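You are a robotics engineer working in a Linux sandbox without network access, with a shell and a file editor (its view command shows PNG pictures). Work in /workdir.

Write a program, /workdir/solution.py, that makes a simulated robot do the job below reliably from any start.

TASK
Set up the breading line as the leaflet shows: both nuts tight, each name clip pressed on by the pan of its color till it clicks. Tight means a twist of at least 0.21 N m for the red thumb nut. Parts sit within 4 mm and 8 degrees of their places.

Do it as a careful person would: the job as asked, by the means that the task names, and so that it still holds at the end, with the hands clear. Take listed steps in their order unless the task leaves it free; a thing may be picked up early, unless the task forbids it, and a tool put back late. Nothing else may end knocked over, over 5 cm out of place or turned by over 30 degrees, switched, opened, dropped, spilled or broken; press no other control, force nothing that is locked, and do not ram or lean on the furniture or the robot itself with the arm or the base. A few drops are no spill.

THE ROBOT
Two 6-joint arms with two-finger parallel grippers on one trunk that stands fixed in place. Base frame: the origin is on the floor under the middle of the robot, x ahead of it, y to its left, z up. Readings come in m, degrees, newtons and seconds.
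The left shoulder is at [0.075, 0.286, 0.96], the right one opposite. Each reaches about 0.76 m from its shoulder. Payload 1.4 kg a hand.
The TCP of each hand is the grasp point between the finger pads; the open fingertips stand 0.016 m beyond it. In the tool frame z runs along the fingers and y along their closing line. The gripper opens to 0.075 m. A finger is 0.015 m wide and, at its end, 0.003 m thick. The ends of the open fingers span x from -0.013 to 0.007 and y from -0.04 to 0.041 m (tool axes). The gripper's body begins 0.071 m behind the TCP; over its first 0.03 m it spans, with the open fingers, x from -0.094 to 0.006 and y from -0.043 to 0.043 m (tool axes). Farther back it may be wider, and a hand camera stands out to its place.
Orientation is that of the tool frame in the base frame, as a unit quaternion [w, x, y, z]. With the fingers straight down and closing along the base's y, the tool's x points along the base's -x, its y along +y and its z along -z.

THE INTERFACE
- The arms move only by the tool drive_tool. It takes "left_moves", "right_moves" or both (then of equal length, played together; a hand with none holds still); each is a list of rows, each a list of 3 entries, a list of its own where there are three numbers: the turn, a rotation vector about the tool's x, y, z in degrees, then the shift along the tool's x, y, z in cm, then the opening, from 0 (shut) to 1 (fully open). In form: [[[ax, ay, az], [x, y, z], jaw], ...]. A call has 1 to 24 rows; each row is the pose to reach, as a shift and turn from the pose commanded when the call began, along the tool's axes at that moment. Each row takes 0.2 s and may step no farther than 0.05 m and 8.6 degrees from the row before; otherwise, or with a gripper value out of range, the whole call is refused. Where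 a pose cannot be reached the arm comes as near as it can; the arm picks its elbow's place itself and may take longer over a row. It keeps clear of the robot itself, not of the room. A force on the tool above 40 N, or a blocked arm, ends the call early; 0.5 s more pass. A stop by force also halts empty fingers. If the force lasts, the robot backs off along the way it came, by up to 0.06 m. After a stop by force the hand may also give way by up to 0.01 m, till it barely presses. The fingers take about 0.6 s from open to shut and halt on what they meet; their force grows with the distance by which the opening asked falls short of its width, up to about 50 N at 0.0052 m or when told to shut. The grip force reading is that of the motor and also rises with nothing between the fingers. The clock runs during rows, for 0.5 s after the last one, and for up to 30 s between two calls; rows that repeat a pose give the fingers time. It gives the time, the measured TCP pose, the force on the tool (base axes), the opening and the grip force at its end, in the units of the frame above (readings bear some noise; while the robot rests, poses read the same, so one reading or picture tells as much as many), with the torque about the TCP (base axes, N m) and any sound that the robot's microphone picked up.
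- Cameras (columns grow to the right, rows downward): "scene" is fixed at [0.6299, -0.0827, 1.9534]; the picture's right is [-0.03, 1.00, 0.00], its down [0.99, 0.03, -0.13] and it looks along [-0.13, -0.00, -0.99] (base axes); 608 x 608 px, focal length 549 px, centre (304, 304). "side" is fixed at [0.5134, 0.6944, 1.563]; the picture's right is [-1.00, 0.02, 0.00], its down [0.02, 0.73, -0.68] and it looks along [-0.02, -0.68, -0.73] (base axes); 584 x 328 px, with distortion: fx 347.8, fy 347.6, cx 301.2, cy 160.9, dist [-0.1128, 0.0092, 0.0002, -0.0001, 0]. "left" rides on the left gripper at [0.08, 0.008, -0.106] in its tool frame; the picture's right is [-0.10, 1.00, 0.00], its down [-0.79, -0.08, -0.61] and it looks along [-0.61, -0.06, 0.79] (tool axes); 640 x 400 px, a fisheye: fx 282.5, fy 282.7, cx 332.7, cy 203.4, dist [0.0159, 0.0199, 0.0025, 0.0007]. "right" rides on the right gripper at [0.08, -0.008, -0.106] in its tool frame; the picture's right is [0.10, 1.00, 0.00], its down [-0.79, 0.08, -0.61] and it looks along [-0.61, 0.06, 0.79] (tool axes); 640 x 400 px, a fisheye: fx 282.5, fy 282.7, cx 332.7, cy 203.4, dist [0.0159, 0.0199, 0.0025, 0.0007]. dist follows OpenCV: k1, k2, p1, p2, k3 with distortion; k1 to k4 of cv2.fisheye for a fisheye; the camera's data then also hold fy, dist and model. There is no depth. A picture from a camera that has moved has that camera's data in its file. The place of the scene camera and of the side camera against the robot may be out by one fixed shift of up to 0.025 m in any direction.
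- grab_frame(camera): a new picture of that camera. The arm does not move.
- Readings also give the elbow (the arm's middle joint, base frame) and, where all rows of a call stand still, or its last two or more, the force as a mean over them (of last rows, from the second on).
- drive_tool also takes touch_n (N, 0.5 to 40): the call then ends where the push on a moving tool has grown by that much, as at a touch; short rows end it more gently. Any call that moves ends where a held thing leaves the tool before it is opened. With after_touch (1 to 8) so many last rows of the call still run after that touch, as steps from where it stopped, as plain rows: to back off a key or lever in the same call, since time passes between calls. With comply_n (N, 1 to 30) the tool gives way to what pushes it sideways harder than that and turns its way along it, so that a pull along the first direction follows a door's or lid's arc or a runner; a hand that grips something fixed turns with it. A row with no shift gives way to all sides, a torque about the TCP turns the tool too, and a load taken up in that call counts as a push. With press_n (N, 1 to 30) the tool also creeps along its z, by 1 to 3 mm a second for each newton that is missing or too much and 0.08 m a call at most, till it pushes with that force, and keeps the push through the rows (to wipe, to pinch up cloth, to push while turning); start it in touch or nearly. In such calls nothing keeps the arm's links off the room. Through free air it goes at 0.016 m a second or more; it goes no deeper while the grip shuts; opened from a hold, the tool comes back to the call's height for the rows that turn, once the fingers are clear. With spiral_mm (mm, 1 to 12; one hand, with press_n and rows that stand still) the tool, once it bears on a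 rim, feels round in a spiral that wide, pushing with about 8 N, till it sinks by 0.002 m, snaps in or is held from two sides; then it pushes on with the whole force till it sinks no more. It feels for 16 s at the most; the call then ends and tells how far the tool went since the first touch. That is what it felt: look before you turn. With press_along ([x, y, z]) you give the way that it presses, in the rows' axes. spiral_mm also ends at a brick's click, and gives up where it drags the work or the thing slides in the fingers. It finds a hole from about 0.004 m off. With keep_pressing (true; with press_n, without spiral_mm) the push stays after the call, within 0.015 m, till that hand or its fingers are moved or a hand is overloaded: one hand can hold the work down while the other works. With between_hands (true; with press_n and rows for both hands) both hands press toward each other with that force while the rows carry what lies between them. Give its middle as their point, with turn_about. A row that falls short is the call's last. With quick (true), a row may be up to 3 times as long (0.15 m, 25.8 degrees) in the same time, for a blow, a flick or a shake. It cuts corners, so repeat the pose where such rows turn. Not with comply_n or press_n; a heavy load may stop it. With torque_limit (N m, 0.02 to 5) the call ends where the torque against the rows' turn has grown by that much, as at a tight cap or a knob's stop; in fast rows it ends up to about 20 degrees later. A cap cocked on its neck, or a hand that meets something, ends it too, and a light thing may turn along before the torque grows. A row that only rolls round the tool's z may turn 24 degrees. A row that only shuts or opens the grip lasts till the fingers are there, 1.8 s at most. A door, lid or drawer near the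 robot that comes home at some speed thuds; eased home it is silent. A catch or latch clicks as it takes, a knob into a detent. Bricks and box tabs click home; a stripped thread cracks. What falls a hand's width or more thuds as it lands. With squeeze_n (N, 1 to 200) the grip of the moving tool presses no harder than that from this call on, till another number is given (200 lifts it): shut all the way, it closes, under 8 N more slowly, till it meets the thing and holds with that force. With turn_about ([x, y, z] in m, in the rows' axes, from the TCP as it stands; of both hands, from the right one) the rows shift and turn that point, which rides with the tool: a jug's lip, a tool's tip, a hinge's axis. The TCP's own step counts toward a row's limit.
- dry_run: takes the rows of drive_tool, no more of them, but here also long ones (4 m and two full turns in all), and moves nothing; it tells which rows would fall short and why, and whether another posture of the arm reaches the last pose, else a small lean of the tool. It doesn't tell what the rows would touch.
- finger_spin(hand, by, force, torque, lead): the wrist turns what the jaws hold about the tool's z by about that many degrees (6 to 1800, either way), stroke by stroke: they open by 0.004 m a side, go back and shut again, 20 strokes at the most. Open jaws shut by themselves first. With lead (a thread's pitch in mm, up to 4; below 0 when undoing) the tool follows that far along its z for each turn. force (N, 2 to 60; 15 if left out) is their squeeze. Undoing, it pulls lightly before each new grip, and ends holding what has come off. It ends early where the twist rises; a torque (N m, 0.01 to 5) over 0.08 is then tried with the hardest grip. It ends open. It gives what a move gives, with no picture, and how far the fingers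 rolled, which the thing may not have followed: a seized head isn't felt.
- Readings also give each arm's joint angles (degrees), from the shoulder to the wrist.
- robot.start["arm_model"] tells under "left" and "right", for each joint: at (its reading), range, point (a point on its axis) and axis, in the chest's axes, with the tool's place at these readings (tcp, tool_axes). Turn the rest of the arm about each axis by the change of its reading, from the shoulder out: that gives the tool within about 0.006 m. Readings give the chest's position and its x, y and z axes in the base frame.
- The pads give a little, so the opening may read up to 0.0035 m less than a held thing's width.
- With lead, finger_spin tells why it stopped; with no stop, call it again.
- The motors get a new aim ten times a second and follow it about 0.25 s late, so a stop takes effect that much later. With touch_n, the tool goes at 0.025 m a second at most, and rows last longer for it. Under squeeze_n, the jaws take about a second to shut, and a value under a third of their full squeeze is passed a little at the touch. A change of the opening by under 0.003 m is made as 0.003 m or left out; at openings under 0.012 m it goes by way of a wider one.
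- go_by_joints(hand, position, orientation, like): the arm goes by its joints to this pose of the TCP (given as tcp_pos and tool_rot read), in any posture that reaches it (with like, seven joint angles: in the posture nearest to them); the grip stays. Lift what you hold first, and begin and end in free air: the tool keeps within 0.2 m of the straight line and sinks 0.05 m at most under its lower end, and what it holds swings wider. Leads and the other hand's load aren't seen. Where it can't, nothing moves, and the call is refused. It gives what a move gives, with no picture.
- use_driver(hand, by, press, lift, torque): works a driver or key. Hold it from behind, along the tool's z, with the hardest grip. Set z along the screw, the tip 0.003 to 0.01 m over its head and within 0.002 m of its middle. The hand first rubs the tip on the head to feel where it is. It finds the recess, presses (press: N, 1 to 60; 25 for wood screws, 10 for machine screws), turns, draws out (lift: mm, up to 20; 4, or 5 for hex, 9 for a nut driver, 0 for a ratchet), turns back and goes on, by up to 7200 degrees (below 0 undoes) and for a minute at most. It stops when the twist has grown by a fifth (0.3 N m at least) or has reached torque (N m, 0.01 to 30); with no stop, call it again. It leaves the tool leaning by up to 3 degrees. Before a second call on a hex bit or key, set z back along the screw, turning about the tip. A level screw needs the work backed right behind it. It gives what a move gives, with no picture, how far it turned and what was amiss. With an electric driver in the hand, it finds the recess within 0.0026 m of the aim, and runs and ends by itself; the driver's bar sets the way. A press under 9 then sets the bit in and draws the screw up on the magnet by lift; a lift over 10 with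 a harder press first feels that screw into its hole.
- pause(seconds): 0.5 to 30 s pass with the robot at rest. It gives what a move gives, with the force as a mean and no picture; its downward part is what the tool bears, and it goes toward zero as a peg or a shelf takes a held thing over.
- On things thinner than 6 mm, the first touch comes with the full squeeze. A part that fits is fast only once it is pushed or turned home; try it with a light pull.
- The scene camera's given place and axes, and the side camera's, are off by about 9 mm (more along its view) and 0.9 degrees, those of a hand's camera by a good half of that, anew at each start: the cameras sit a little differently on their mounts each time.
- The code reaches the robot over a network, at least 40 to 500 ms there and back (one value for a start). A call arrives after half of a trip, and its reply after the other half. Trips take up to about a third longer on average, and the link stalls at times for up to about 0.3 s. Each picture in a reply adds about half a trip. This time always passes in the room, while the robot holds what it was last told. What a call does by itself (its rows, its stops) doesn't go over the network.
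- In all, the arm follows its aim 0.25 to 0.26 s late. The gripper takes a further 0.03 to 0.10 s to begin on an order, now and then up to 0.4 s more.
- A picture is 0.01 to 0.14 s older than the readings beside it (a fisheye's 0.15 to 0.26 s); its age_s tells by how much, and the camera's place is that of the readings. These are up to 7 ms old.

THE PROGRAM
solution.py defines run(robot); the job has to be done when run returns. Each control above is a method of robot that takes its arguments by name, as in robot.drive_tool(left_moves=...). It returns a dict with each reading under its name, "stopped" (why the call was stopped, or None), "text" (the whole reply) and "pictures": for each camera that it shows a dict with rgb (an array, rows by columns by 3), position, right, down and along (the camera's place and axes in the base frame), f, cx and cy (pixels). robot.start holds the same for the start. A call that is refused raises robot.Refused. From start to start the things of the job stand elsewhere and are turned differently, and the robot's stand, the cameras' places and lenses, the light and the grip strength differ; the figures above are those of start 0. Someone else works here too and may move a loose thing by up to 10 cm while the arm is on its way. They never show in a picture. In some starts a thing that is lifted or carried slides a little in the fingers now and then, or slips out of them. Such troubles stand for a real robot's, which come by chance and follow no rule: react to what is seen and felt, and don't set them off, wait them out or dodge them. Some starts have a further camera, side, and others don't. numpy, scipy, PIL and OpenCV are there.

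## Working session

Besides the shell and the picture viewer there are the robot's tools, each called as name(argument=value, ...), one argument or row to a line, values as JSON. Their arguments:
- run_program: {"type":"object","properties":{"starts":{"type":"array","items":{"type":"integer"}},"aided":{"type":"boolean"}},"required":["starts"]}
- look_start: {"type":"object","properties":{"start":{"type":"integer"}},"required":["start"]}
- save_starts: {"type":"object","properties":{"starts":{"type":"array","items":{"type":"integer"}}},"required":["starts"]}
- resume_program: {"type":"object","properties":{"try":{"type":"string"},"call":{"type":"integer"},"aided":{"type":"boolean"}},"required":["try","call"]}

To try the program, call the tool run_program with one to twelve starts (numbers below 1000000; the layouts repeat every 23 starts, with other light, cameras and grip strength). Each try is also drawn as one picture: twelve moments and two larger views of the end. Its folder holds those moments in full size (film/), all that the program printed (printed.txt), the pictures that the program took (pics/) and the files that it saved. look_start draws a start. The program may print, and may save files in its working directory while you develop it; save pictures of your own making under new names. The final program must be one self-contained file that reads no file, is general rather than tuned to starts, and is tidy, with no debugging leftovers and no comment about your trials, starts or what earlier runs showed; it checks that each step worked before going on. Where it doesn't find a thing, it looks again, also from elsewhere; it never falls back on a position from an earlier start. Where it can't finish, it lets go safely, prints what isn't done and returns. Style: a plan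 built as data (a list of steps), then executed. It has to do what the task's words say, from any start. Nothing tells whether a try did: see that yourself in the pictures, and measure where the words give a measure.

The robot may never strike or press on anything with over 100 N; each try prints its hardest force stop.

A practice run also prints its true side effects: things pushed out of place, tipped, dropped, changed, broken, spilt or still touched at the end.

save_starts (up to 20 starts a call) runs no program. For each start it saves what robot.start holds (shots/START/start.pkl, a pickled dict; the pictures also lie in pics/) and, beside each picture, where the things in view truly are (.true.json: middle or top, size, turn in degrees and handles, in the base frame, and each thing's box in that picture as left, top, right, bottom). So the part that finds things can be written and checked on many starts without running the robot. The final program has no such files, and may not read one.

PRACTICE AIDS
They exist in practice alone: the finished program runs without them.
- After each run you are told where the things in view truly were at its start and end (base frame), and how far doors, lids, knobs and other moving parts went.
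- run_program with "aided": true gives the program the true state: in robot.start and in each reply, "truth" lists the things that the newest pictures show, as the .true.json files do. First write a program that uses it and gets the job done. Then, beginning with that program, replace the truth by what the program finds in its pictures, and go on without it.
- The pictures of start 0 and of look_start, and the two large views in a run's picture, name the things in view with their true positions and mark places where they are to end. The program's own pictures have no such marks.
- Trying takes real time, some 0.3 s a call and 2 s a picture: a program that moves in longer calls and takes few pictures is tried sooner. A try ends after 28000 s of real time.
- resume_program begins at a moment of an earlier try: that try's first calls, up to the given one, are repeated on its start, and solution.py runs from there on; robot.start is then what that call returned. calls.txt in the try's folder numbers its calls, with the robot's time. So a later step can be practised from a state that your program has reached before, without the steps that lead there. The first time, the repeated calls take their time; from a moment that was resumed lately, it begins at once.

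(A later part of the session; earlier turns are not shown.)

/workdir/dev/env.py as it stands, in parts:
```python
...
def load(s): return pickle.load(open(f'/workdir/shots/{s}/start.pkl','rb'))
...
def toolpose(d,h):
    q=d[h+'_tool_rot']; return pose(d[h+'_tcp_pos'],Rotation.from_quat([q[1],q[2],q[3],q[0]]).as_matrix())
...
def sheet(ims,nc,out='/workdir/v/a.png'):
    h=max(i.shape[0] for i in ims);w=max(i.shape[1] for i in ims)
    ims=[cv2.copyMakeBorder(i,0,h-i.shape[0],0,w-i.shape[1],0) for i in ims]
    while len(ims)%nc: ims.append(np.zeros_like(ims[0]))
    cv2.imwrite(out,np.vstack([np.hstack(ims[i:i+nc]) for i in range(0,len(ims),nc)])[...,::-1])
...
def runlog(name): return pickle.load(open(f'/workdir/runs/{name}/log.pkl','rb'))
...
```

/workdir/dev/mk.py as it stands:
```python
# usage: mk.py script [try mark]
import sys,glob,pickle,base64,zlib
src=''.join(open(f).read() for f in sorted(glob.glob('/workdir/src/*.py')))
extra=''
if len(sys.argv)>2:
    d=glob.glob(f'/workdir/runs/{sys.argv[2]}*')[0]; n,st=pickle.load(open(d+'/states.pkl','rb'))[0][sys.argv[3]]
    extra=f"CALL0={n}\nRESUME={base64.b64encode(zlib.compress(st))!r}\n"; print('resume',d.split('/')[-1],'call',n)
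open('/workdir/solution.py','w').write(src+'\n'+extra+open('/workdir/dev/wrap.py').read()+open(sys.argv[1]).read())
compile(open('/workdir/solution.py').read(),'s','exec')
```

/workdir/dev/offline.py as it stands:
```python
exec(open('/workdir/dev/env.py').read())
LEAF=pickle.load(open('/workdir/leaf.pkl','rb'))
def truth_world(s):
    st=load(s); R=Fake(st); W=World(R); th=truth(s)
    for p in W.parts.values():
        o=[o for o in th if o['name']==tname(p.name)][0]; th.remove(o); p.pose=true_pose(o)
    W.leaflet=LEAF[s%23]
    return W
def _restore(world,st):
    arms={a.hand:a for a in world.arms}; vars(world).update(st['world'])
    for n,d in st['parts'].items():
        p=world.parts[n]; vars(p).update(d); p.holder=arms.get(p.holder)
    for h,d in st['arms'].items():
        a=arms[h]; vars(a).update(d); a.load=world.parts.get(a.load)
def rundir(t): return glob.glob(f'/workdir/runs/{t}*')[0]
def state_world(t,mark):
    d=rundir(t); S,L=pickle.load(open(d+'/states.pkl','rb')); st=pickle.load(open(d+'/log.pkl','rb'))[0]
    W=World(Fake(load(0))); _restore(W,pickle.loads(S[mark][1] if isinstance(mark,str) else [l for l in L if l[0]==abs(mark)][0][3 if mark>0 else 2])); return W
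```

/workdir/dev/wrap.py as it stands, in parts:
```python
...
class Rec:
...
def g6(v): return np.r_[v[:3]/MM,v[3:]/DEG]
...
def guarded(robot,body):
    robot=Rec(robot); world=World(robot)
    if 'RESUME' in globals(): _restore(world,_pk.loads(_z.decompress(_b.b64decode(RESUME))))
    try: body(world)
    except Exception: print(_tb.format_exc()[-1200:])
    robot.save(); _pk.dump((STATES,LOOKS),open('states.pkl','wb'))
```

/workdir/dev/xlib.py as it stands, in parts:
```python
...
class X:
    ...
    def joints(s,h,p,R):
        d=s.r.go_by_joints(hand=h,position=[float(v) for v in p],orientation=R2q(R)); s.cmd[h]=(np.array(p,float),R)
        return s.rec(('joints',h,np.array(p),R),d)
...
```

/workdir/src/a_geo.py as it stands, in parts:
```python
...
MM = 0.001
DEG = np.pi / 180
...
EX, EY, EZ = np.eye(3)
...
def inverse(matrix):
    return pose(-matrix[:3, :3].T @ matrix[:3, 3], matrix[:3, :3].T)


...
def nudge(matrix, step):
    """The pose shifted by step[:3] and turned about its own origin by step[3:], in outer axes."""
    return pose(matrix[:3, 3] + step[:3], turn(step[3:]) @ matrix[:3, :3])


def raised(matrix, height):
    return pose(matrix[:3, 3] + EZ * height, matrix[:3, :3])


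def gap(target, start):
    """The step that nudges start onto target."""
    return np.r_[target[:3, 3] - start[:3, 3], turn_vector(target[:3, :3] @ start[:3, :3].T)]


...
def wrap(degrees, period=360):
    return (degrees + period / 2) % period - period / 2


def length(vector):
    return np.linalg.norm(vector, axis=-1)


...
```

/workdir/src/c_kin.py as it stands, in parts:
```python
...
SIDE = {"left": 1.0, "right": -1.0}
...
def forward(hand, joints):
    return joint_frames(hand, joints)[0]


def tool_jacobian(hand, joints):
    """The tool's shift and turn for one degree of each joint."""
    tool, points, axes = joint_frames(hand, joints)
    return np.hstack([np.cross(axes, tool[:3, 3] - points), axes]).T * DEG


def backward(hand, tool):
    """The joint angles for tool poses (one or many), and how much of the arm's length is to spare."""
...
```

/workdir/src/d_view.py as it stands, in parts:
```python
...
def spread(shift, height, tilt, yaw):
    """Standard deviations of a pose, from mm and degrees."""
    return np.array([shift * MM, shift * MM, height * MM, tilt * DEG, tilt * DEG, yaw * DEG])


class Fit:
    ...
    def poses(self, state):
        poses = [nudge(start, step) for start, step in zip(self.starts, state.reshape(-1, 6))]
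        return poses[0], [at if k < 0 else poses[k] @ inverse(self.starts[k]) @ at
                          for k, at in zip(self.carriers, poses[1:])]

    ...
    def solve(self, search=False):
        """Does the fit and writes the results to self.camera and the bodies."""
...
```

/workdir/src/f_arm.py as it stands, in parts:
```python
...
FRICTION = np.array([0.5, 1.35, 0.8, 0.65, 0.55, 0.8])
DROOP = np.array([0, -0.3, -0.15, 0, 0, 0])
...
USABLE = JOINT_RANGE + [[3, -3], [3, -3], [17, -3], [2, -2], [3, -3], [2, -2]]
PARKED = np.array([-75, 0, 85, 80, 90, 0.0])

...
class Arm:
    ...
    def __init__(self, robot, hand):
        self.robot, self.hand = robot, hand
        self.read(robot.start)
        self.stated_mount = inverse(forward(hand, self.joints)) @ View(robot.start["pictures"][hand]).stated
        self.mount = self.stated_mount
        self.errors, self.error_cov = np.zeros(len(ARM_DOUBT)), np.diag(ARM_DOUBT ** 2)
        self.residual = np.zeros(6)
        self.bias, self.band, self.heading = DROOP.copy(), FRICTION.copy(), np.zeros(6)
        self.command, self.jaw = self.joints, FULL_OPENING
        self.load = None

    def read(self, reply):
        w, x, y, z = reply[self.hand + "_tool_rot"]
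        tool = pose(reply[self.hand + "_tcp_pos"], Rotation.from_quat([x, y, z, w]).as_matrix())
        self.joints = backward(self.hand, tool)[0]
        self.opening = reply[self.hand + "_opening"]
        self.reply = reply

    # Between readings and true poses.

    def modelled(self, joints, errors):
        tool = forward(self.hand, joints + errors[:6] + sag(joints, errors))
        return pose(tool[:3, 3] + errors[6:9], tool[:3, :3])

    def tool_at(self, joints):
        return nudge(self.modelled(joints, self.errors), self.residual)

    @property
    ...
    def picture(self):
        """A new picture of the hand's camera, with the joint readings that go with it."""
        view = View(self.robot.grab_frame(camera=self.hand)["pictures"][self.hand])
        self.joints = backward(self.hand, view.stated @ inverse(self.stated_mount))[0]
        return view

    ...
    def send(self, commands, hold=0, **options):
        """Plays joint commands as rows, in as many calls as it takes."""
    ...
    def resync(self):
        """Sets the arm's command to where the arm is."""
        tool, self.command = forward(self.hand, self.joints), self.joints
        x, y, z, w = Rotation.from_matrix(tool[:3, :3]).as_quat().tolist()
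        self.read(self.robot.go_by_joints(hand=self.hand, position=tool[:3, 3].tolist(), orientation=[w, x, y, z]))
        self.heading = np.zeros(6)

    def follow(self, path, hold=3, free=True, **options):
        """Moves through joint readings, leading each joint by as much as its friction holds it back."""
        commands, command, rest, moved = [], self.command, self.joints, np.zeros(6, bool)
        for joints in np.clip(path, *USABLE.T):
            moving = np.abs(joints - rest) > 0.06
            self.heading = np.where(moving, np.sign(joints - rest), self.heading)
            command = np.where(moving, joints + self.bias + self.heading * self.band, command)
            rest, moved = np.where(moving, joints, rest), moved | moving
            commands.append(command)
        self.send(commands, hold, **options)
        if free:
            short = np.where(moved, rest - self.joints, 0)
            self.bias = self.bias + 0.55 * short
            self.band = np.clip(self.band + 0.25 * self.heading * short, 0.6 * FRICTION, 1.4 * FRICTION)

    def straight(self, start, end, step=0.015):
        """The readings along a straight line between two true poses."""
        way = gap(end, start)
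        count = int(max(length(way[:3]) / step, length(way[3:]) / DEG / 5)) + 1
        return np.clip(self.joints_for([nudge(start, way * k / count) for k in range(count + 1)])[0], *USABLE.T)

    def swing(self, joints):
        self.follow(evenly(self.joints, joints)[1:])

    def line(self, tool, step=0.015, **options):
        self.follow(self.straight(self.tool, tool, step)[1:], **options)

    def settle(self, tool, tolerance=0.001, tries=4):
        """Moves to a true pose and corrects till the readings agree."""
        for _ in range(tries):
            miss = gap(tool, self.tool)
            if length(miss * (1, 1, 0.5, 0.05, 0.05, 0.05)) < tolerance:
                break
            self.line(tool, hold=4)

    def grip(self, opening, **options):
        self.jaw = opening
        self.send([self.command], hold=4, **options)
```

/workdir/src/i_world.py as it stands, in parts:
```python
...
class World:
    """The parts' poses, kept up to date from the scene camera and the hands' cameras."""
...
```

View /workdir/v/a.png

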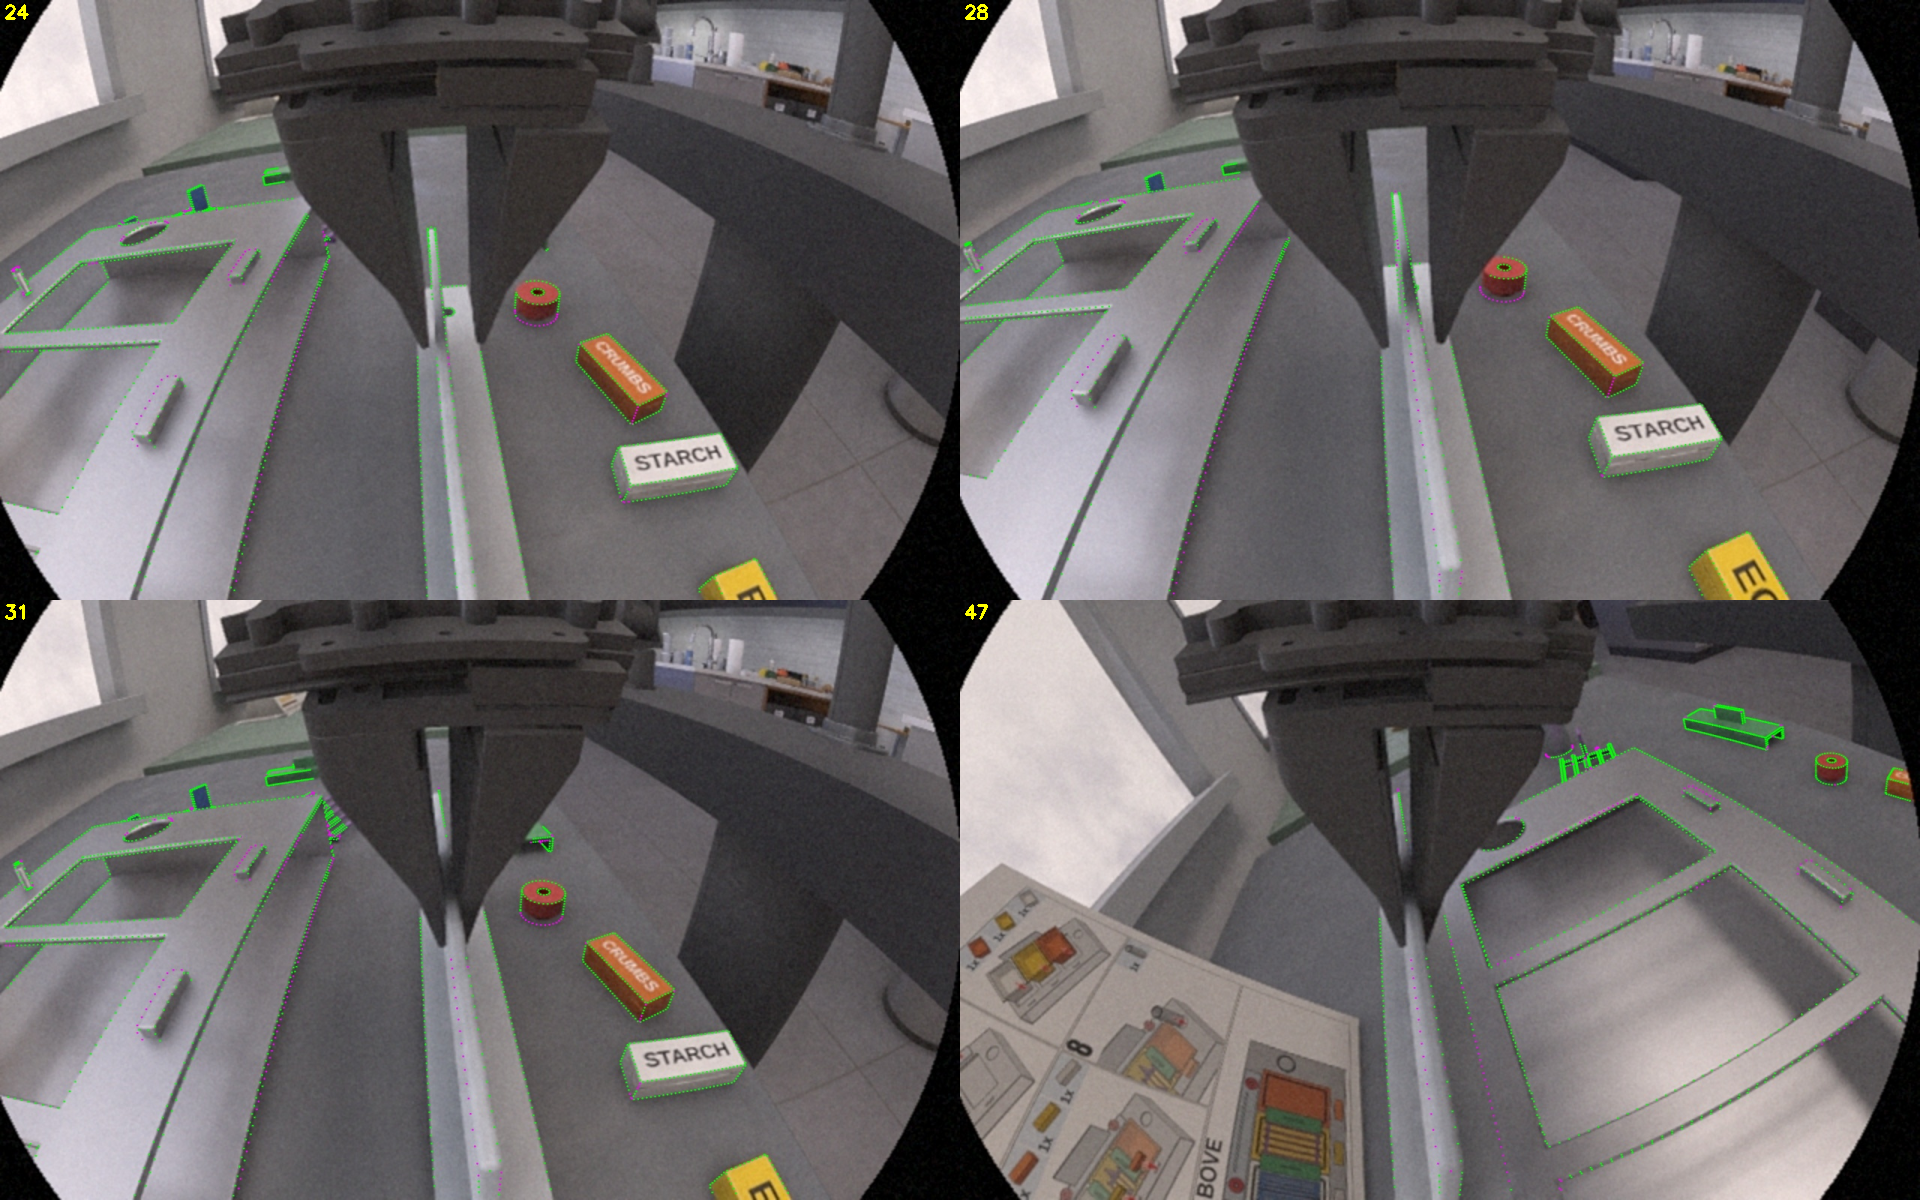

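```bash
cd /workdir && cat > dev/e5.py <<'EOF'
def body(world):
    arm=world.arms[0]; np.set_printoptions(precision=2)
    arm.line(raised(arm.tool,0.02))
    c0=arm.joints+arm.bias; q0=arm.joints.copy(); arm.send([c0],hold=3); out=[]
    amp=FRICTION+0.6
    for j in range(6):
        n=12
        for u in np.r_[np.linspace(0,1,n+1)[1:],np.linspace(1,-1,2*n+1)[1:],np.linspace(-1,0,n+1)[1:]]:
            arm.send([c0+np.eye(6)[j]*u*amp[j]],hold=1); out.append((j,arm.command-q0,arm.joints-q0))
    _pk.dump(out,open('ramp.pkl','wb'))
def run(robot): guarded(robot,body)
EOF
python dev/mk.py dev/e5.py 015 "guard over"
```

```text
resume 015_start21 call 47
```

resume_program(
  try="015_start21",
  call=47,
)

```text
start 21: the program crashed; ended at 127 s after 0 calls; force stops 0; side effects: bl guard is still touched; picture: runs/016_start21/film.png
truly, at the start (base frame, m): breading frame middle [0.571, 0.168, 0.778], turned -91.0 degrees; white breading pan middle [0.464, 0.555, 0.765], turned 10.0 degrees; yellow breading pan middle [0.638, 0.485, 0.765], turned -68.0 degrees; orange breading pan middle [0.324, 0.551, 0.765], turned -4.0 degrees; sifting grid middle [0.664, -0.127, 0.761], turned 148.0 degrees; draining grid middle [0.463, -0.118, 0.761], turned 158.0 degrees; drip bridge middle [0.536, -0.301, 0.755], turned -83.0 degrees; drip bridge middle [0.294, -0.069, 0.755], turned -172.0 degrees; fork cup middle [0.453, -0.235, 0.782], turned 120.0 degrees; splash guard middle [0.363, 0.183, 0.777], turned -91.0 degrees; starch name clip middle [0.271, 0.207, 0.747], turned 174.0 degrees; egg name clip middle [0.27, 0.286, 0.747], turned 91.0 degrees; crumbs name clip middle [0.275, 0.147, 0.747], turned 106.0 degrees; red thumb nut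 middle [0.321, 0.404, 0.748], turned -36.0 degrees; red thumb nut middle [0.302, 0.074, 0.748], turned 37.0 degrees
truly, at the end (base frame, m): breading frame middle [0.571, 0.168, 0.778], turned -91.0 degrees; white breading pan middle [0.464, 0.555, 0.765], turned 10.0 degrees; yellow breading pan middle [0.638, 0.485, 0.765], turned -68.0 degrees; orange breading pan middle [0.324, 0.551, 0.765], turned -4.0 degrees; sifting grid middle [0.664, -0.127, 0.761], turned 148.0 degrees; draining grid middle [0.463, -0.118, 0.761], turned 158.0 degrees; drip bridge middle [0.536, -0.301, 0.755], turned -83.0 degrees; drip bridge middle [0.294, -0.069, 0.755], turned -172.0 degrees; fork cup middle [0.453, -0.235, 0.782], turned 120.0 degrees; splash guard middle [0.655, 0.19, 0.863], turned -91.0 degrees; starch name clip middle [0.271, 0.207, 0.747], turned 174.0 degrees; egg name clip middle [0.27, 0.286, 0.747], turned 91.0 degrees; crumbs name clip middle [0.275, 0.147, 0.747], turned 106.0 degrees; red thumb nut middle [0.321, 0.404, 0.748], turned -36.0 degrees; red thumb nut middle [0.302, 0.074, 0.748], turned 37.0 degrees; breading line leaflet middle [0.854, 0.284, 0.873], turned -89.0 degrees
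Traceback (most recent call last):
  File "solution.py", line 1152, in run
    def run(robot): guarded(robot,body)
                    ~~~~~~~^^^^^^^^^^^^
  File "solution.py", line 1137, in guarded
    robot=Rec(robot); world=World(robot)
                            ~~~~~^^^^^^^
  File "solution.py", line 887, in __init__
    self.arms = [Arm(robot, hand) for hand in SIDE]
                 ~~~^^^^^^^^^^^^^
  File "solution.py", line 519, in __init__
    self.stated_mount = inverse(forward(hand, self.joints)) @ View(robot.start["pictures"][hand]).stated
                                                                   ~~~~~~~~~~~~~~~~~~~~~~~^^^^^^
KeyError: 'right'
```

```bash
cd /workdir && python - <<'EOF'
p='/workdir/dev/wrap.py'; s=open(p).read()
s=s.replace("    robot=Rec(robot); world=World(robot)\n","""    robot=Rec(robot)
    if 'RESUME' in globals():
        pic=dict(rgb=np.zeros((8,8,3),'u1'),right=EX,down=EY,along=EZ,position=EX,f=1,cx=0,cy=0); robot.start=dict(robot.start,pictures=dict(left=pic,right=pic))
        for h in SIDE:
            for k,v in(('_tool_rot',[1,0,0,0]),('_tcp_pos',[.3,0,1]),('_opening',0)): robot.start.setdefault(h+k,v)
    world=World(robot)
""")
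open(p,'w').write(s)
EOF
python dev/mk.py dev/e5.py 015 "guard over"
```

```text
resume 015_start21 call 47
```

resume_program(
  try="015_start21",
  call=47,
)

```text
start 21: the program ran to its end; ended at 478 s after 290 calls; force stops 0; side effects: bl guard is still touched; picture: runs/017_start21/film.png
truly, at the start (base frame, m): breading frame middle [0.571, 0.168, 0.778], turned -91.0 degrees; white breading pan middle [0.464, 0.555, 0.765], turned 10.0 degrees; yellow breading pan middle [0.638, 0.485, 0.765], turned -68.0 degrees; orange breading pan middle [0.324, 0.551, 0.765], turned -4.0 degrees; sifting grid middle [0.664, -0.127, 0.761], turned 148.0 degrees; draining grid middle [0.463, -0.118, 0.761], turned 158.0 degrees; drip bridge middle [0.536, -0.301, 0.755], turned -83.0 degrees; drip bridge middle [0.294, -0.069, 0.755], turned -172.0 degrees; fork cup middle [0.453, -0.235, 0.782], turned 120.0 degrees; splash guard middle [0.363, 0.183, 0.777], turned -91.0 degrees; starch name clip middle [0.271, 0.207, 0.747], turned 174.0 degrees; egg name clip middle [0.27, 0.286, 0.747], turned 91.0 degrees; crumbs name clip middle [0.275, 0.147, 0.747], turned 106.0 degrees; red thumb nut middle [0.321, 0.404, 0.748], turned -36.0 degrees; red thumb nut middle [0.302, 0.074, 0.748], turned 37.0 degrees
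truly, at the end (base frame, m): breading frame middle [0.571, 0.168, 0.778], turned -91.0 degrees; white breading pan middle [0.464, 0.555, 0.765], turned 10.0 degrees; yellow breading pan middle [0.638, 0.485, 0.765], turned -68.0 degrees; orange breading pan middle [0.324, 0.551, 0.765], turned -4.0 degrees; sifting grid middle [0.664, -0.127, 0.761], turned 148.0 degrees; draining grid middle [0.463, -0.118, 0.761], turned 158.0 degrees; drip bridge middle [0.536, -0.301, 0.755], turned -83.0 degrees; drip bridge middle [0.294, -0.069, 0.755], turned -172.0 degrees; fork cup middle [0.453, -0.235, 0.782], turned 120.0 degrees; splash guard middle [0.657, 0.187, 0.889], turned -92.0 degrees; starch name clip middle [0.271, 0.207, 0.747], turned 174.0 degrees; egg name clip middle [0.27, 0.286, 0.747], turned 91.0 degrees; crumbs name clip middle [0.275, 0.147, 0.747], turned 106.0 degrees; red thumb nut middle [0.321, 0.404, 0.748], turned -36.0 degrees; red thumb nut middle [0.302, 0.074, 0.748], turned 37.0 degrees; breading line leaflet middle [0.854, 0.284, 0.873], turned -89.0 degrees
```

```bash
cd /workdir && tail -2 runs/017*/calls.txt; head -2 runs/017*/calls.txt; cat > dev/plot.py <<'EOF'
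import cv2,numpy as np
def plot(series,w=520,h=380,title='',lines=True):
    im=np.full((h,w,3),255,'u1'); P=np.vstack([np.c_[x,y] for x,y in series]); lo,hi=P.min(0),P.max(0); hi=hi+1e-9
    f=lambda x,y:(int(45+(x-lo[0])/(hi[0]-lo[0])*(w-55)),int(h-25-(y-lo[1])/(hi[1]-lo[1])*(h-45)))
    for k in(0,1):
        st=10**np.floor(np.log10((hi[k]-lo[k])/3)); st*=[1,2,5][int(np.searchsorted([8,16],(hi[k]-lo[k])/st))]
        for t in np.arange(np.ceil(lo[k]/st)*st,hi[k],st):
            a,b=(f(t,lo[1]),f(t,hi[1])) if k==0 else (f(lo[0],t),f(hi[0],t)); cv2.line(im,a,b,(225,)*3); cv2.putText(im,'%.3g'%round(t,6),(a[0]-10,h-8) if k==0 else (2,a[1]+4),0,.38,(0,0,0))
    for (x,y),c in zip(series,[(200,0,0),(0,140,0),(0,0,220),(200,120,0),(150,0,150),(0,150,150)]*9):
        p=[f(*u) for u in zip(x,y)]
        for a,b in zip(p,p[1:]):
            if lines: cv2.line(im,a,b,c,1,cv2.LINE_AA)
        for a in p: cv2.circle(im,a,2,c,-1)
    cv2.putText(im,title,(50,14),0,.45,(0,0,0)); return im
EOF
cat > t.py <<'EOF'
exec(open('/workdir/dev/offline.py').read()); exec(open('/workdir/dev/plot.py').read())
o=pickle.load(open(rundir('017')+'/ramp.pkl','rb'))
sheet([plot([([c[j] for k,c,q in o if k==j],[q[j] for k,c,q in o if k==j])],title=f'j{j+1}') for j in range(6)],3)
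EOF
python t.py
```

```text
336 476.3 s drive_tool
337 477.4 s drive_tool
1 0.9 s go_by_joints
2 4.9 s drive_tool
```

View /workdir/v/a.png

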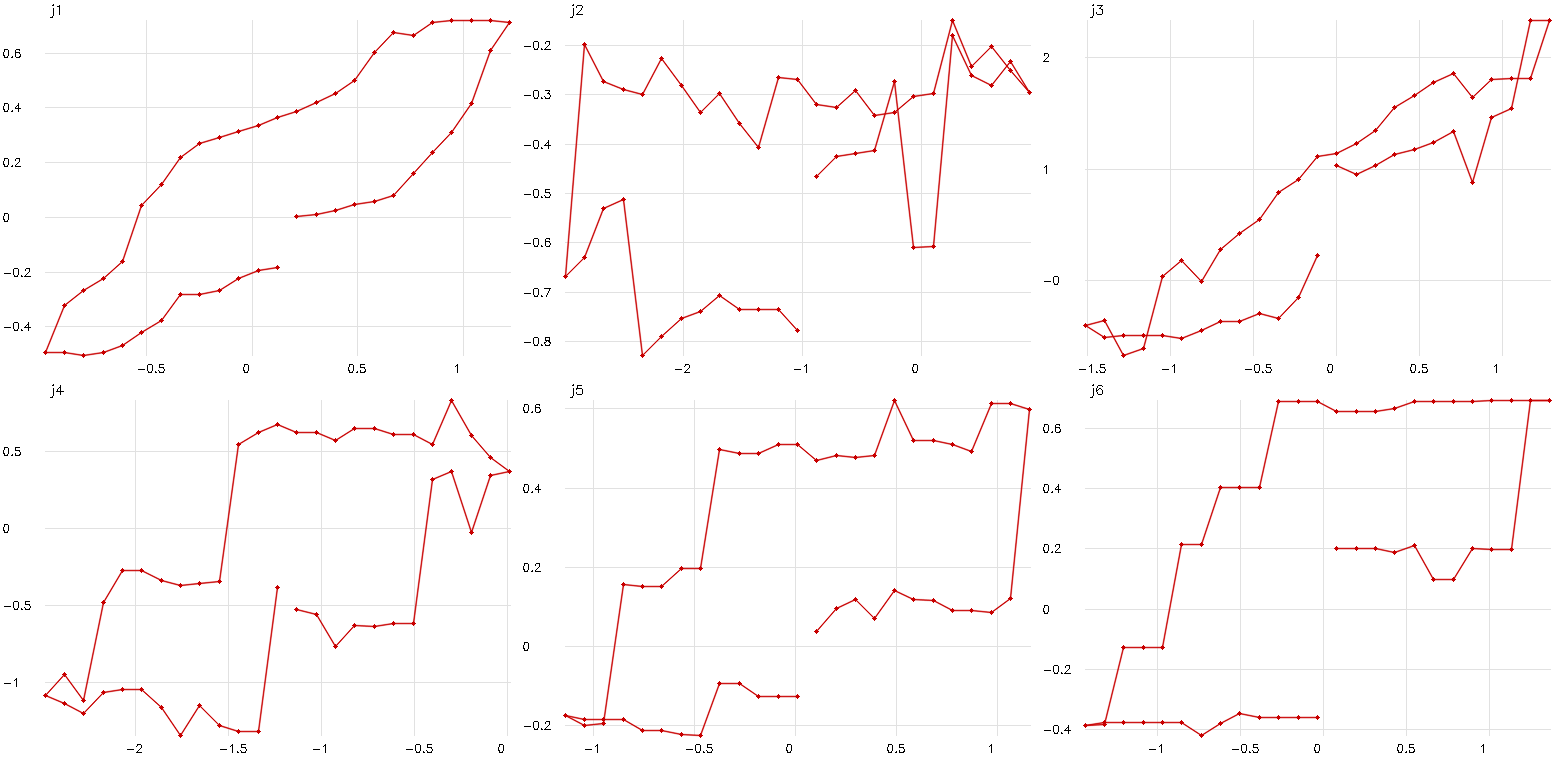

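```bash
cd /workdir && cat > t.py <<'EOF'
exec(open('/workdir/dev/offline.py').read()); exec(open('/workdir/dev/plot.py').read())
o=pickle.load(open(rundir('017')+'/ramp.pkl','rb'))
st,log=runlog('017_start21'); log=log[2:]
Q=np.array([q for k,c,q in o]); C=np.array([c for k,c,q in o]); t=np.arange(len(Q))
R=np.array([r['left_joint angles'] for n,k,r in log]); print(R[:3],np.ptp(R[:,2]))
tau=np.array([tool_jacobian('left',backward('left',toolpose(r,'left'))[0]).T@np.r_[r['left_ft_force'],r['left_torque']]/DEG for n,k,r in log])
sheet([plot([(t,Q[:,j]),(t,C[:,j]-C[0,j]),(t,-tau[:,j]/(80,80,80,10,10,10)[j]/DEG)],w=900,h=330,title=f'j{j+1} reading(red) command(green) torque/kp(blue)') for j in range(6)],2)
EOF
python t.py
```

```text
[[ 10.   55.3   0.   43.2  54.   73.8 -76.2]
 [ 10.   55.3   0.   43.2  54.   73.8 -76.2]
 [ 10.   55.2   0.   43.3  53.9  73.8 -76.2]] 0.0
```

View /workdir/v/a.png

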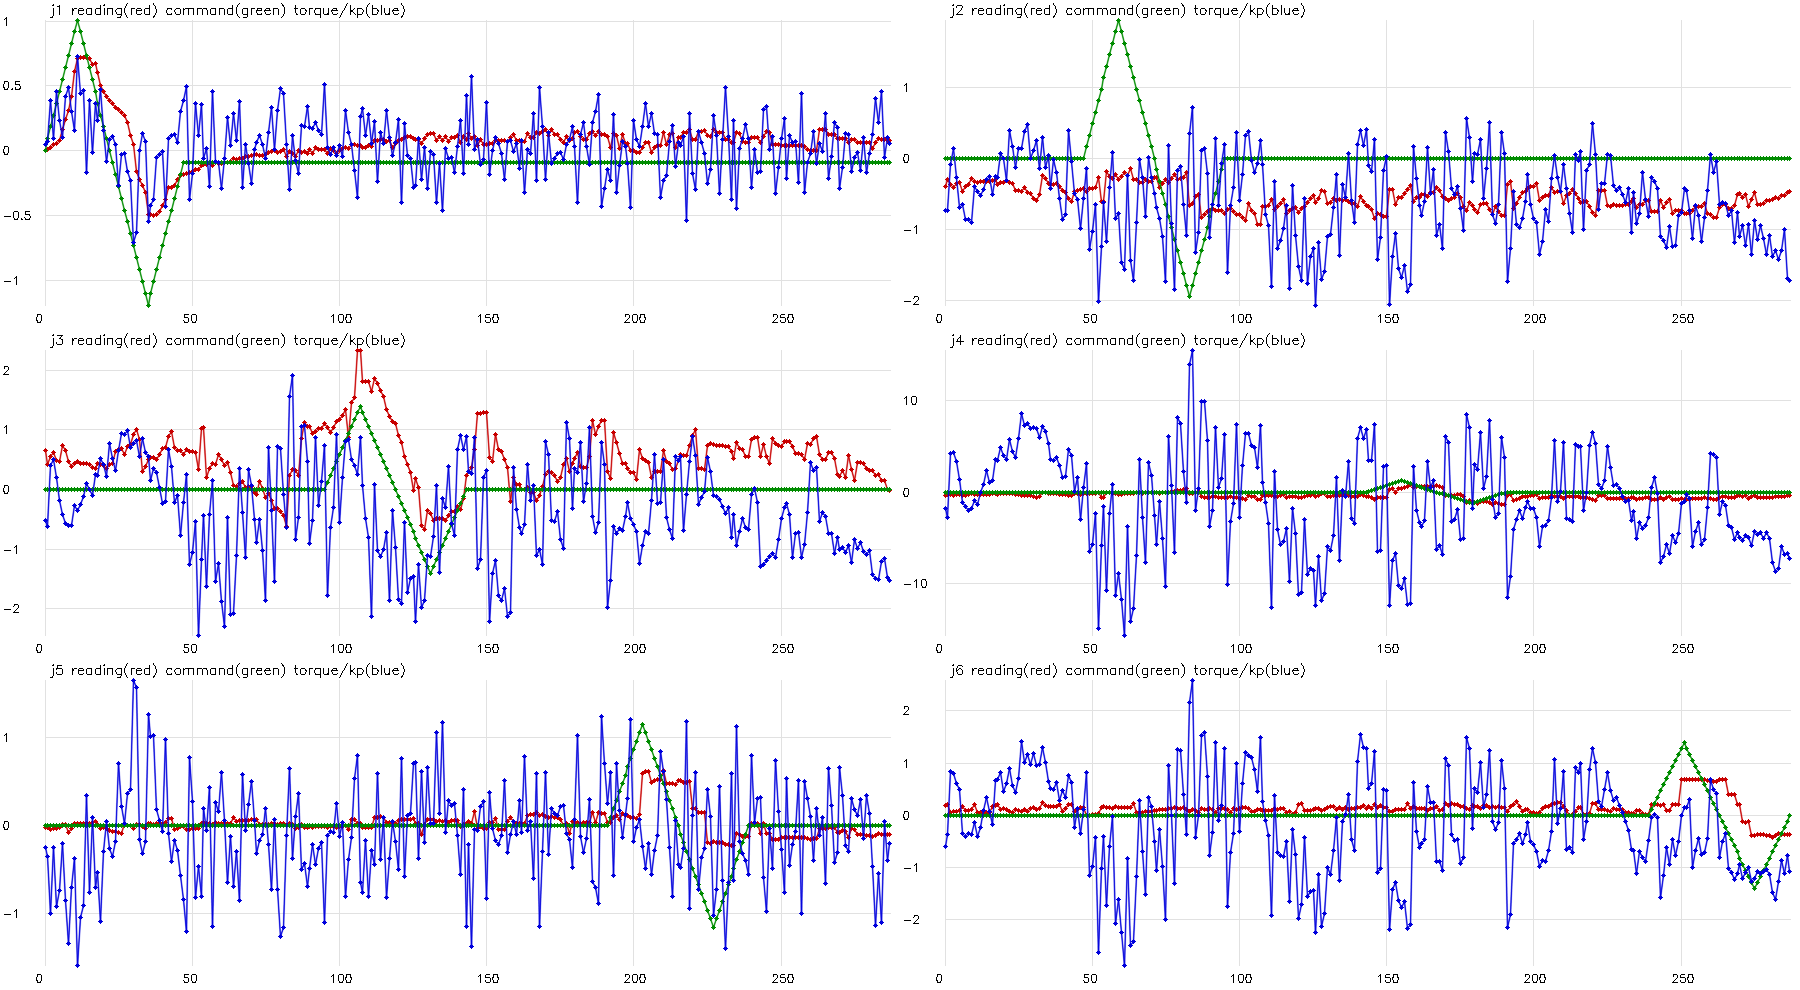

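```bash
cd /workdir && cat > dev/e5.py <<'EOF'
def body(world):
    arm=world.arms[0]; R=world.robot; np.set_printoptions(precision=2)
    arm.line(raised(arm.tool,0.02))
    def probe(tag,arm):
        for kind in('pause','null'):
            Q=[]
            for k in range(10):
                if kind=='pause': arm.read(R.pause(seconds=0.5))
                else: arm.send([arm.command],hold=1)
                Q.append(np.r_[arm.joints,forward(arm.hand,arm.joints)[:3,3]/MM])
            print(tag,kind,np.std(np.diff(Q,axis=0),0),np.ptp(Q,0))
    probe('far held',arm)
    arm.grip(0,squeeze_n=15); probe('far light',arm)
    arm.swing(arm.joints+(0,-25,45,-10,0,0)); probe('near held',arm)
    q=arm.joints.copy(); r=world.arms[1]; r.swing(np.array([-20,55,43,54,74,-76.])); probe('far empty',r)
def run(robot): guarded(robot,body)
EOF
python dev/mk.py dev/e5.py 015 "guard over"
```

```text
resume 015_start21 call 47
```

resume_program(
  try="015_start21",
  call=47,
)

```text
start 21: the program ran to its end; ended at 243 s after 85 calls; force stops 0; side effects: bl guard is still touched; picture: runs/018_start21/film.png
truly, at the start (base frame, m): breading frame middle [0.571, 0.168, 0.778], turned -91.0 degrees; white breading pan middle [0.464, 0.555, 0.765], turned 10.0 degrees; yellow breading pan middle [0.638, 0.485, 0.765], turned -68.0 degrees; orange breading pan middle [0.324, 0.551, 0.765], turned -4.0 degrees; sifting grid middle [0.664, -0.127, 0.761], turned 148.0 degrees; draining grid middle [0.463, -0.118, 0.761], turned 158.0 degrees; drip bridge middle [0.536, -0.301, 0.755], turned -83.0 degrees; drip bridge middle [0.294, -0.069, 0.755], turned -172.0 degrees; fork cup middle [0.453, -0.235, 0.782], turned 120.0 degrees; splash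 guard middle [0.363, 0.183, 0.777], turned -91.0 degrees; starch name clip middle [0.271, 0.207, 0.747], turned 174.0 degrees; egg name clip middle [0.27, 0.286, 0.747], turned 91.0 degrees; crumbs name clip middle [0.275, 0.147, 0.747], turned 106.0 degrees; red thumb nut middle [0.321, 0.404, 0.748], turned -36.0 degrees; red thumb nut middle [0.302, 0.074, 0.748], turned 37.0 degrees
truly, at the end (base frame, m): breading frame middle [0.571, 0.168, 0.778], turned -91.0 degrees; white breading pan middle [0.464, 0.555, 0.765], turned 10.0 degrees; yellow breading pan middle [0.638, 0.485, 0.765], turned -68.0 degrees; orange breading pan middle [0.324, 0.551, 0.765], turned -4.0 degrees; sifting grid middle [0.664, -0.127, 0.761], turned 148.0 degrees; draining grid middle [0.463, -0.118, 0.761], turned 158.0 degrees; drip bridge middle [0.536, -0.301, 0.755], turned -83.0 degrees; drip bridge middle [0.294, -0.069, 0.755], turned -172.0 degrees; fork cup middle [0.453, -0.235, 0.782], turned 120.0 degrees; splash guard middle [0.524, 0.208, 0.863], turned -92.0 degrees; starch name clip middle [0.271, 0.207, 0.747], turned 174.0 degrees; egg name clip middle [0.27, 0.286, 0.747], turned 91.0 degrees; crumbs name clip middle [0.275, 0.147, 0.747], turned 106.0 degrees; red thumb nut middle [0.321, 0.404, 0.748], turned -36.0 degrees; red thumb nut middle [0.302, 0.074, 0.748], turned 37.0 degrees; breading line leaflet middle [0.854, 0.284, 0.873], turned -89.0 degrees
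far held pause [0.01 0.07 0.13 0.09 0.02 0.01 0.12 0.1  0.05] [0.12 0.2  0.37 0.28 0.06 0.14 0.3  1.3  0.3 ]
far held null [0.01 0.07 0.14 0.11 0.02 0.07 0.05 0.09 0.03] [0.05 0.19 0.4  0.34 0.09 0.17 0.3  0.8  0.1 ]
far light pause [0.01 0.06 0.13 0.11 0.02 0.01 0.04 0.05 0.07] [0.08 0.17 0.38 0.3  0.09 0.04 0.2  0.5  0.6 ]
far light null [0.01 0.06 0.14 0.13 0.02 0.04 0.03 0.07 0.06] [0.02 0.23 0.44 0.39 0.08 0.18 0.1  0.3  0.7 ]
near held pause [0.01 0.02 0.03 0.01 0.   0.01 0.1  0.1  0.06] [0.06 0.11 0.17 0.06 0.02 0.06 0.5  0.4  0.1 ]
near held null [0.01 0.01 0.02 0.01 0.   0.01 0.05 0.05 0.04] [0.02 0.12 0.14 0.04 0.   0.02 0.5  0.1  0.2 ]
far empty pause [0.01 0.09 0.2  0.15 0.02 0.05 0.06 0.08 0.09] [0.02 0.24 0.49 0.41 0.05 0.16 0.8  0.2  0.8 ]
far empty null [0.01 0.08 0.18 0.16 0.01 0.01 0.09 0.07 0.06] [0.06 0.21 0.5  0.47 0.03 0.03 1.   0.3  0.1 ]
```

```bash
cd /workdir && cat > t.py <<'EOF'
exec(open('/workdir/dev/offline.py').read()); exec(open('/workdir/dev/plot.py').read())
E=[]
for t in('015_start21','013_start47','013_start60'):
    st,log=runlog(t)
    for n,k,r in log:
        if n=='drive_tool':
            for h in SIDE: E.append(g6(gap(toolpose(r,h),forward(h,np.delete(r[h+'_joint angles'],2)))))
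E=np.array(E); print(E.mean(0),E.std(0),np.abs(E).max(0))
g=[r for n,k,r in log if n=='grab_frame'][0]; print(g.keys(),{k:v for k,v in list(g['pictures'].values())[0].items() if k!='rgb'})
def fuse(h,q,T):
    W=1/np.array([.06*MM]*3+[.05*DEG]*3); J=tool_jacobian(h,q)*W[:,None]
    return q+np.linalg.solve(J.T@J+np.eye(6)/.035**2,J.T@(W*gap(T,forward(h,q))))
o=pickle.load(open(rundir('017')+'/ramp.pkl','rb'))
st,log=runlog('017_start21'); log=log[2:]
Q=np.array([fuse('left',np.delete(r['left_joint angles'],2),toolpose(r,'left')) for n,k,r in log]); Q-=Q[0]; C=np.array([c for k,c,q in o]); t=np.arange(len(Q))
sheet([plot([(t,Q[:,j]),(t,C[:,j]-C[0,j])],w=900,h=300,title=f'j{j+1} reading(red) command(green)') for j in range(6)],2)
EOF
python t.py
```

```text
[ 0.02  0.03  0.   -0.01 -0.   -0.01] [0.18 0.22 0.23 0.05 0.06 0.07] [0.45 0.63 0.72 0.14 0.15 0.17]
dict_keys(['stopped', 'text', 'taken', 'pictures']) {'position': array([0.32, 0.34, 1.08]), 'right': array([0.11, 0.99, 0.1 ]), 'down': array([-0.35, -0.05,  0.94]), 'along': array([ 0.93, -0.14,  0.34]), 'f': 282.5, 'cx': 332.7, 'cy': 203.4, 'fy': 282.7, 'dist': array([0.02, 0.02, 0.  , 0.  ]), 'model': 'fisheye', 'age_s': 0.209}
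```

View /workdir/v/a.png

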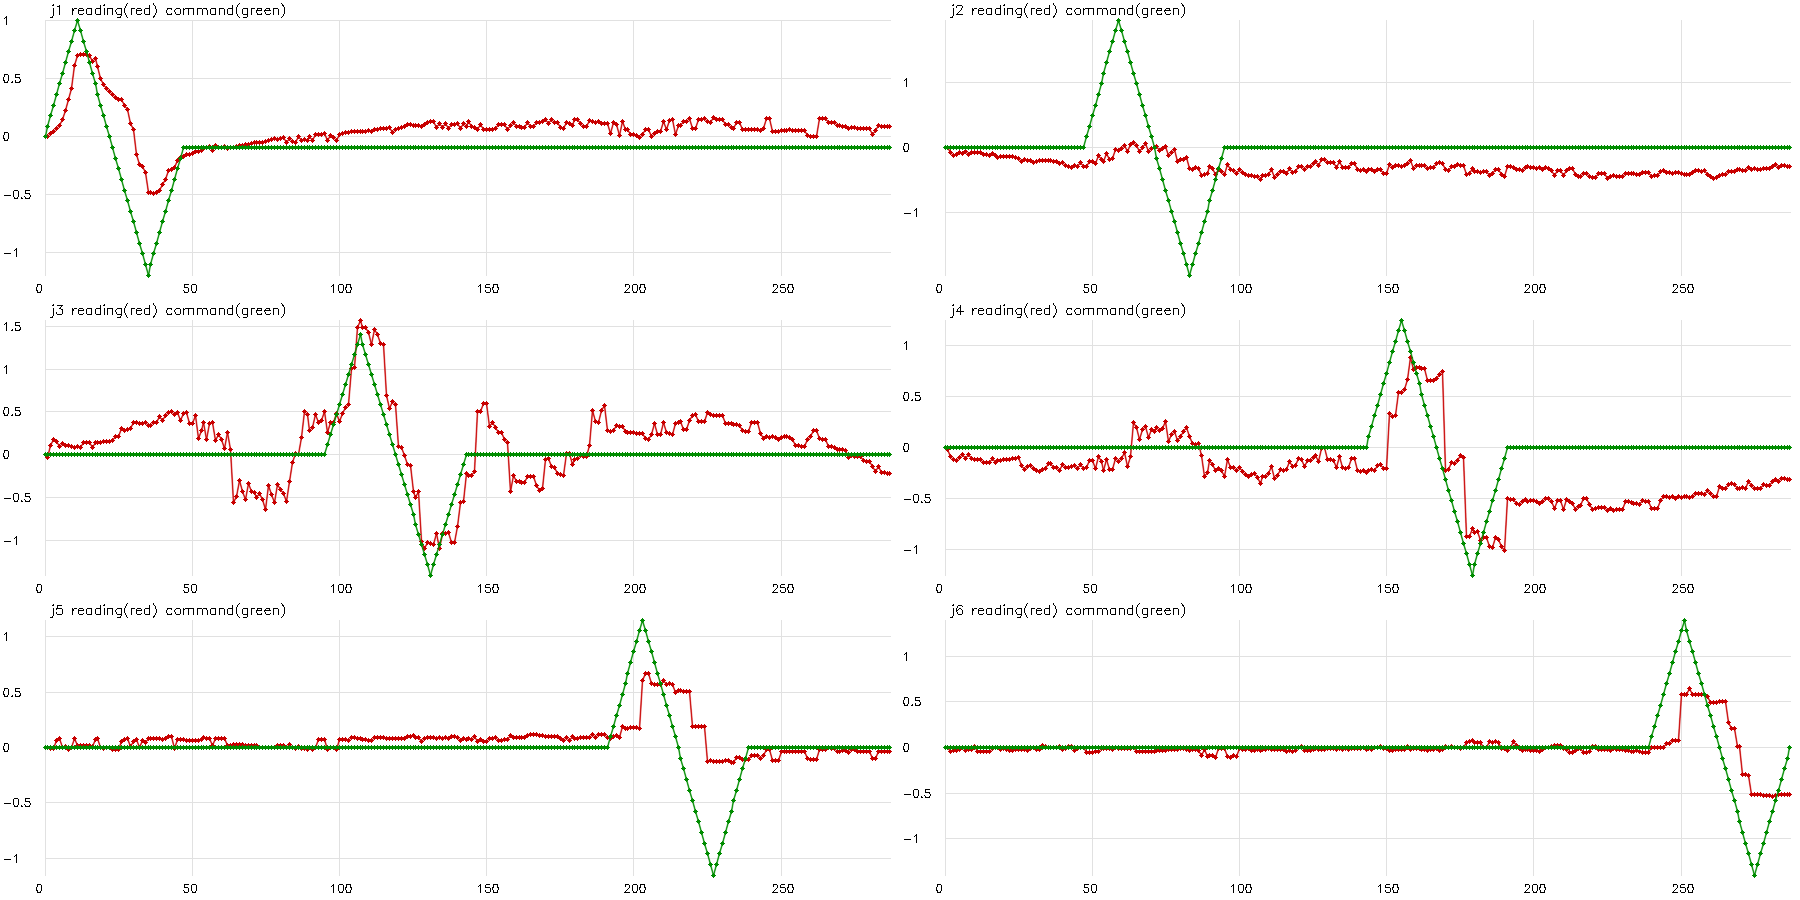

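```bash
cd /workdir && python - <<'EOF'
p='/workdir/src/f_arm.py'; s=open(p).read()
s=s.replace('''        self.joints = backward(self.hand, tool)[0]
        self.opening''','''        self.joints = self.sharpened(np.delete(reply[self.hand + "_joint angles"], 2), tool)
        self.opening''')
s=s.replace('''    # Between readings and true poses.
''','''    def sharpened(self, joints, tool):
        """Rounded joint readings, made finer by the tool's pose that was read with them."""
        weights = 1 / spread(0.06, 0.06, 0.05, 0.05)
        slopes = tool_jacobian(self.hand, joints) * weights[:, None]
        miss = weights * gap(tool, forward(self.hand, joints))
        return joints + np.linalg.solve(slopes.T @ slopes + np.eye(6) / 0.05 ** 2, slopes.T @ miss)

    # Between readings and true poses.
''')
s=s.replace("self.joints = backward(self.hand, view.stated @ inverse(self.stated_mount))[0]","self.joints = self.sharpened(self.joints, view.stated @ inverse(self.stated_mount))")
a=s.index("    def follow("); b=s.index("    def straight(")
s=s[:a]+'''    def follow(self, path, hold=3, free=True, **options):
        """Moves through joint readings, leading each joint by as much as its friction holds it back."""
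        start = rest = self.joints
        commands, heading = [], np.zeros(6)
        for joints in np.clip(path, *USABLE.T):
            moving = np.abs(joints - rest) > 0.05
            heading, rest = np.where(moving, np.sign(joints - rest), heading), np.where(moving, joints, rest)
            commands.append(rest + self.bias + heading * self.band)
        self.send(commands + commands[-1:] * hold + [rest + self.bias] * free, **options)
        if free:
            stuck = np.abs(self.joints - start) < np.minimum(0.08, 0.4 * np.abs(rest - start))
            short = np.abs(heading) * (rest - self.joints) + 0.2 * FRICTION * heading * stuck
            self.bias = self.bias + 0.45 * short
            self.band = np.clip(self.band + 0.25 * heading * short, 0.3 * FRICTION, 1.7 * FRICTION)

'''+s[b:]
a=s.index("    def settle("); b=s.index("    def grip(")
s=s[:a]+'''    def settle(self, tool, tolerance=SNUG, tries=8):
        """Moves to a true pose and corrects, with the joints best fit for it, till it is within tolerance."""
        if length(gap(tool, self.tool) / LOOSE) > 1:
            self.line(tool)
        for _ in range(tries):
            miss = gap(tool, self.tool) / tolerance
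            if length(miss) < 1:
                return True
            slopes, choices = tool_jacobian(self.hand, self.joints) / tolerance[:, None], []
            for used in list(itertools.product((0, 1), repeat=6))[1:]:
                step = np.linalg.solve((slopes * used).T @ (slopes * used) + 0.01 * np.eye(6), (slopes * used).T @ miss)
                choices.append((length(miss - slopes @ step) ** 2 + 0.5 * np.sum((slopes * used * SCATTER) ** 2), step))
            step = min(choices, key=lambda choice: choice[0])[1]
            self.follow([self.joints + step / 2, self.joints + step], hold=2)
        return length(gap(tool, self.tool) / tolerance) < 1

'''+s[b:]
s=s.replace("PARKED =","SCATTER = np.array([0.12, 0.25, 0.25, 0.25, 0.15, 0.15])\nLOOSE, SNUG = spread(7, 7, 4, 4), spread(1, 2, 1.5, 1.2)\nPARKED =")
s=s.replace("self.bias, self.band, self.heading = DROOP.copy(), FRICTION.copy(), np.zeros(6)","self.bias, self.band = DROOP, FRICTION").replace("        self.heading = np.zeros(6)\n","")
open(p,'w').write(s)
EOF
cat > dev/e5.py <<'EOF'
def body(world):
    arm=world.arms[0]; R=world.robot; np.set_printoptions(precision=2); rng=np.random.default_rng(1)
    arm.line(raised(arm.tool,0.03))
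    def probe(tag,arm):
        T0=arm.tool; out=[]; n0=len(R.log)
        for k in range(16):
            T=nudge(T0,rng.normal(size=6)*spread(2,3,0.3,0.3)); n=R.n; ok=arm.settle(T,spread(0.8,2,1.5,0.5)); out.append(str(R.n-n)+('' if ok else '!'))
        print(tag,' '.join(out),arm.bias,arm.band)
    probe('far held',arm)
    arm.swing(arm.joints+(0,-25,45,-10,0,0)); probe('near held',arm)
    r=world.arms[1]; r.swing(np.array([-20,60,43,30,84,-6.])); probe('far empty',r)
def run(robot): guarded(robot,body)
EOF
python dev/mk.py dev/e5.py 015 "guard over"
```

```text
resume 015_start21 call 47
```

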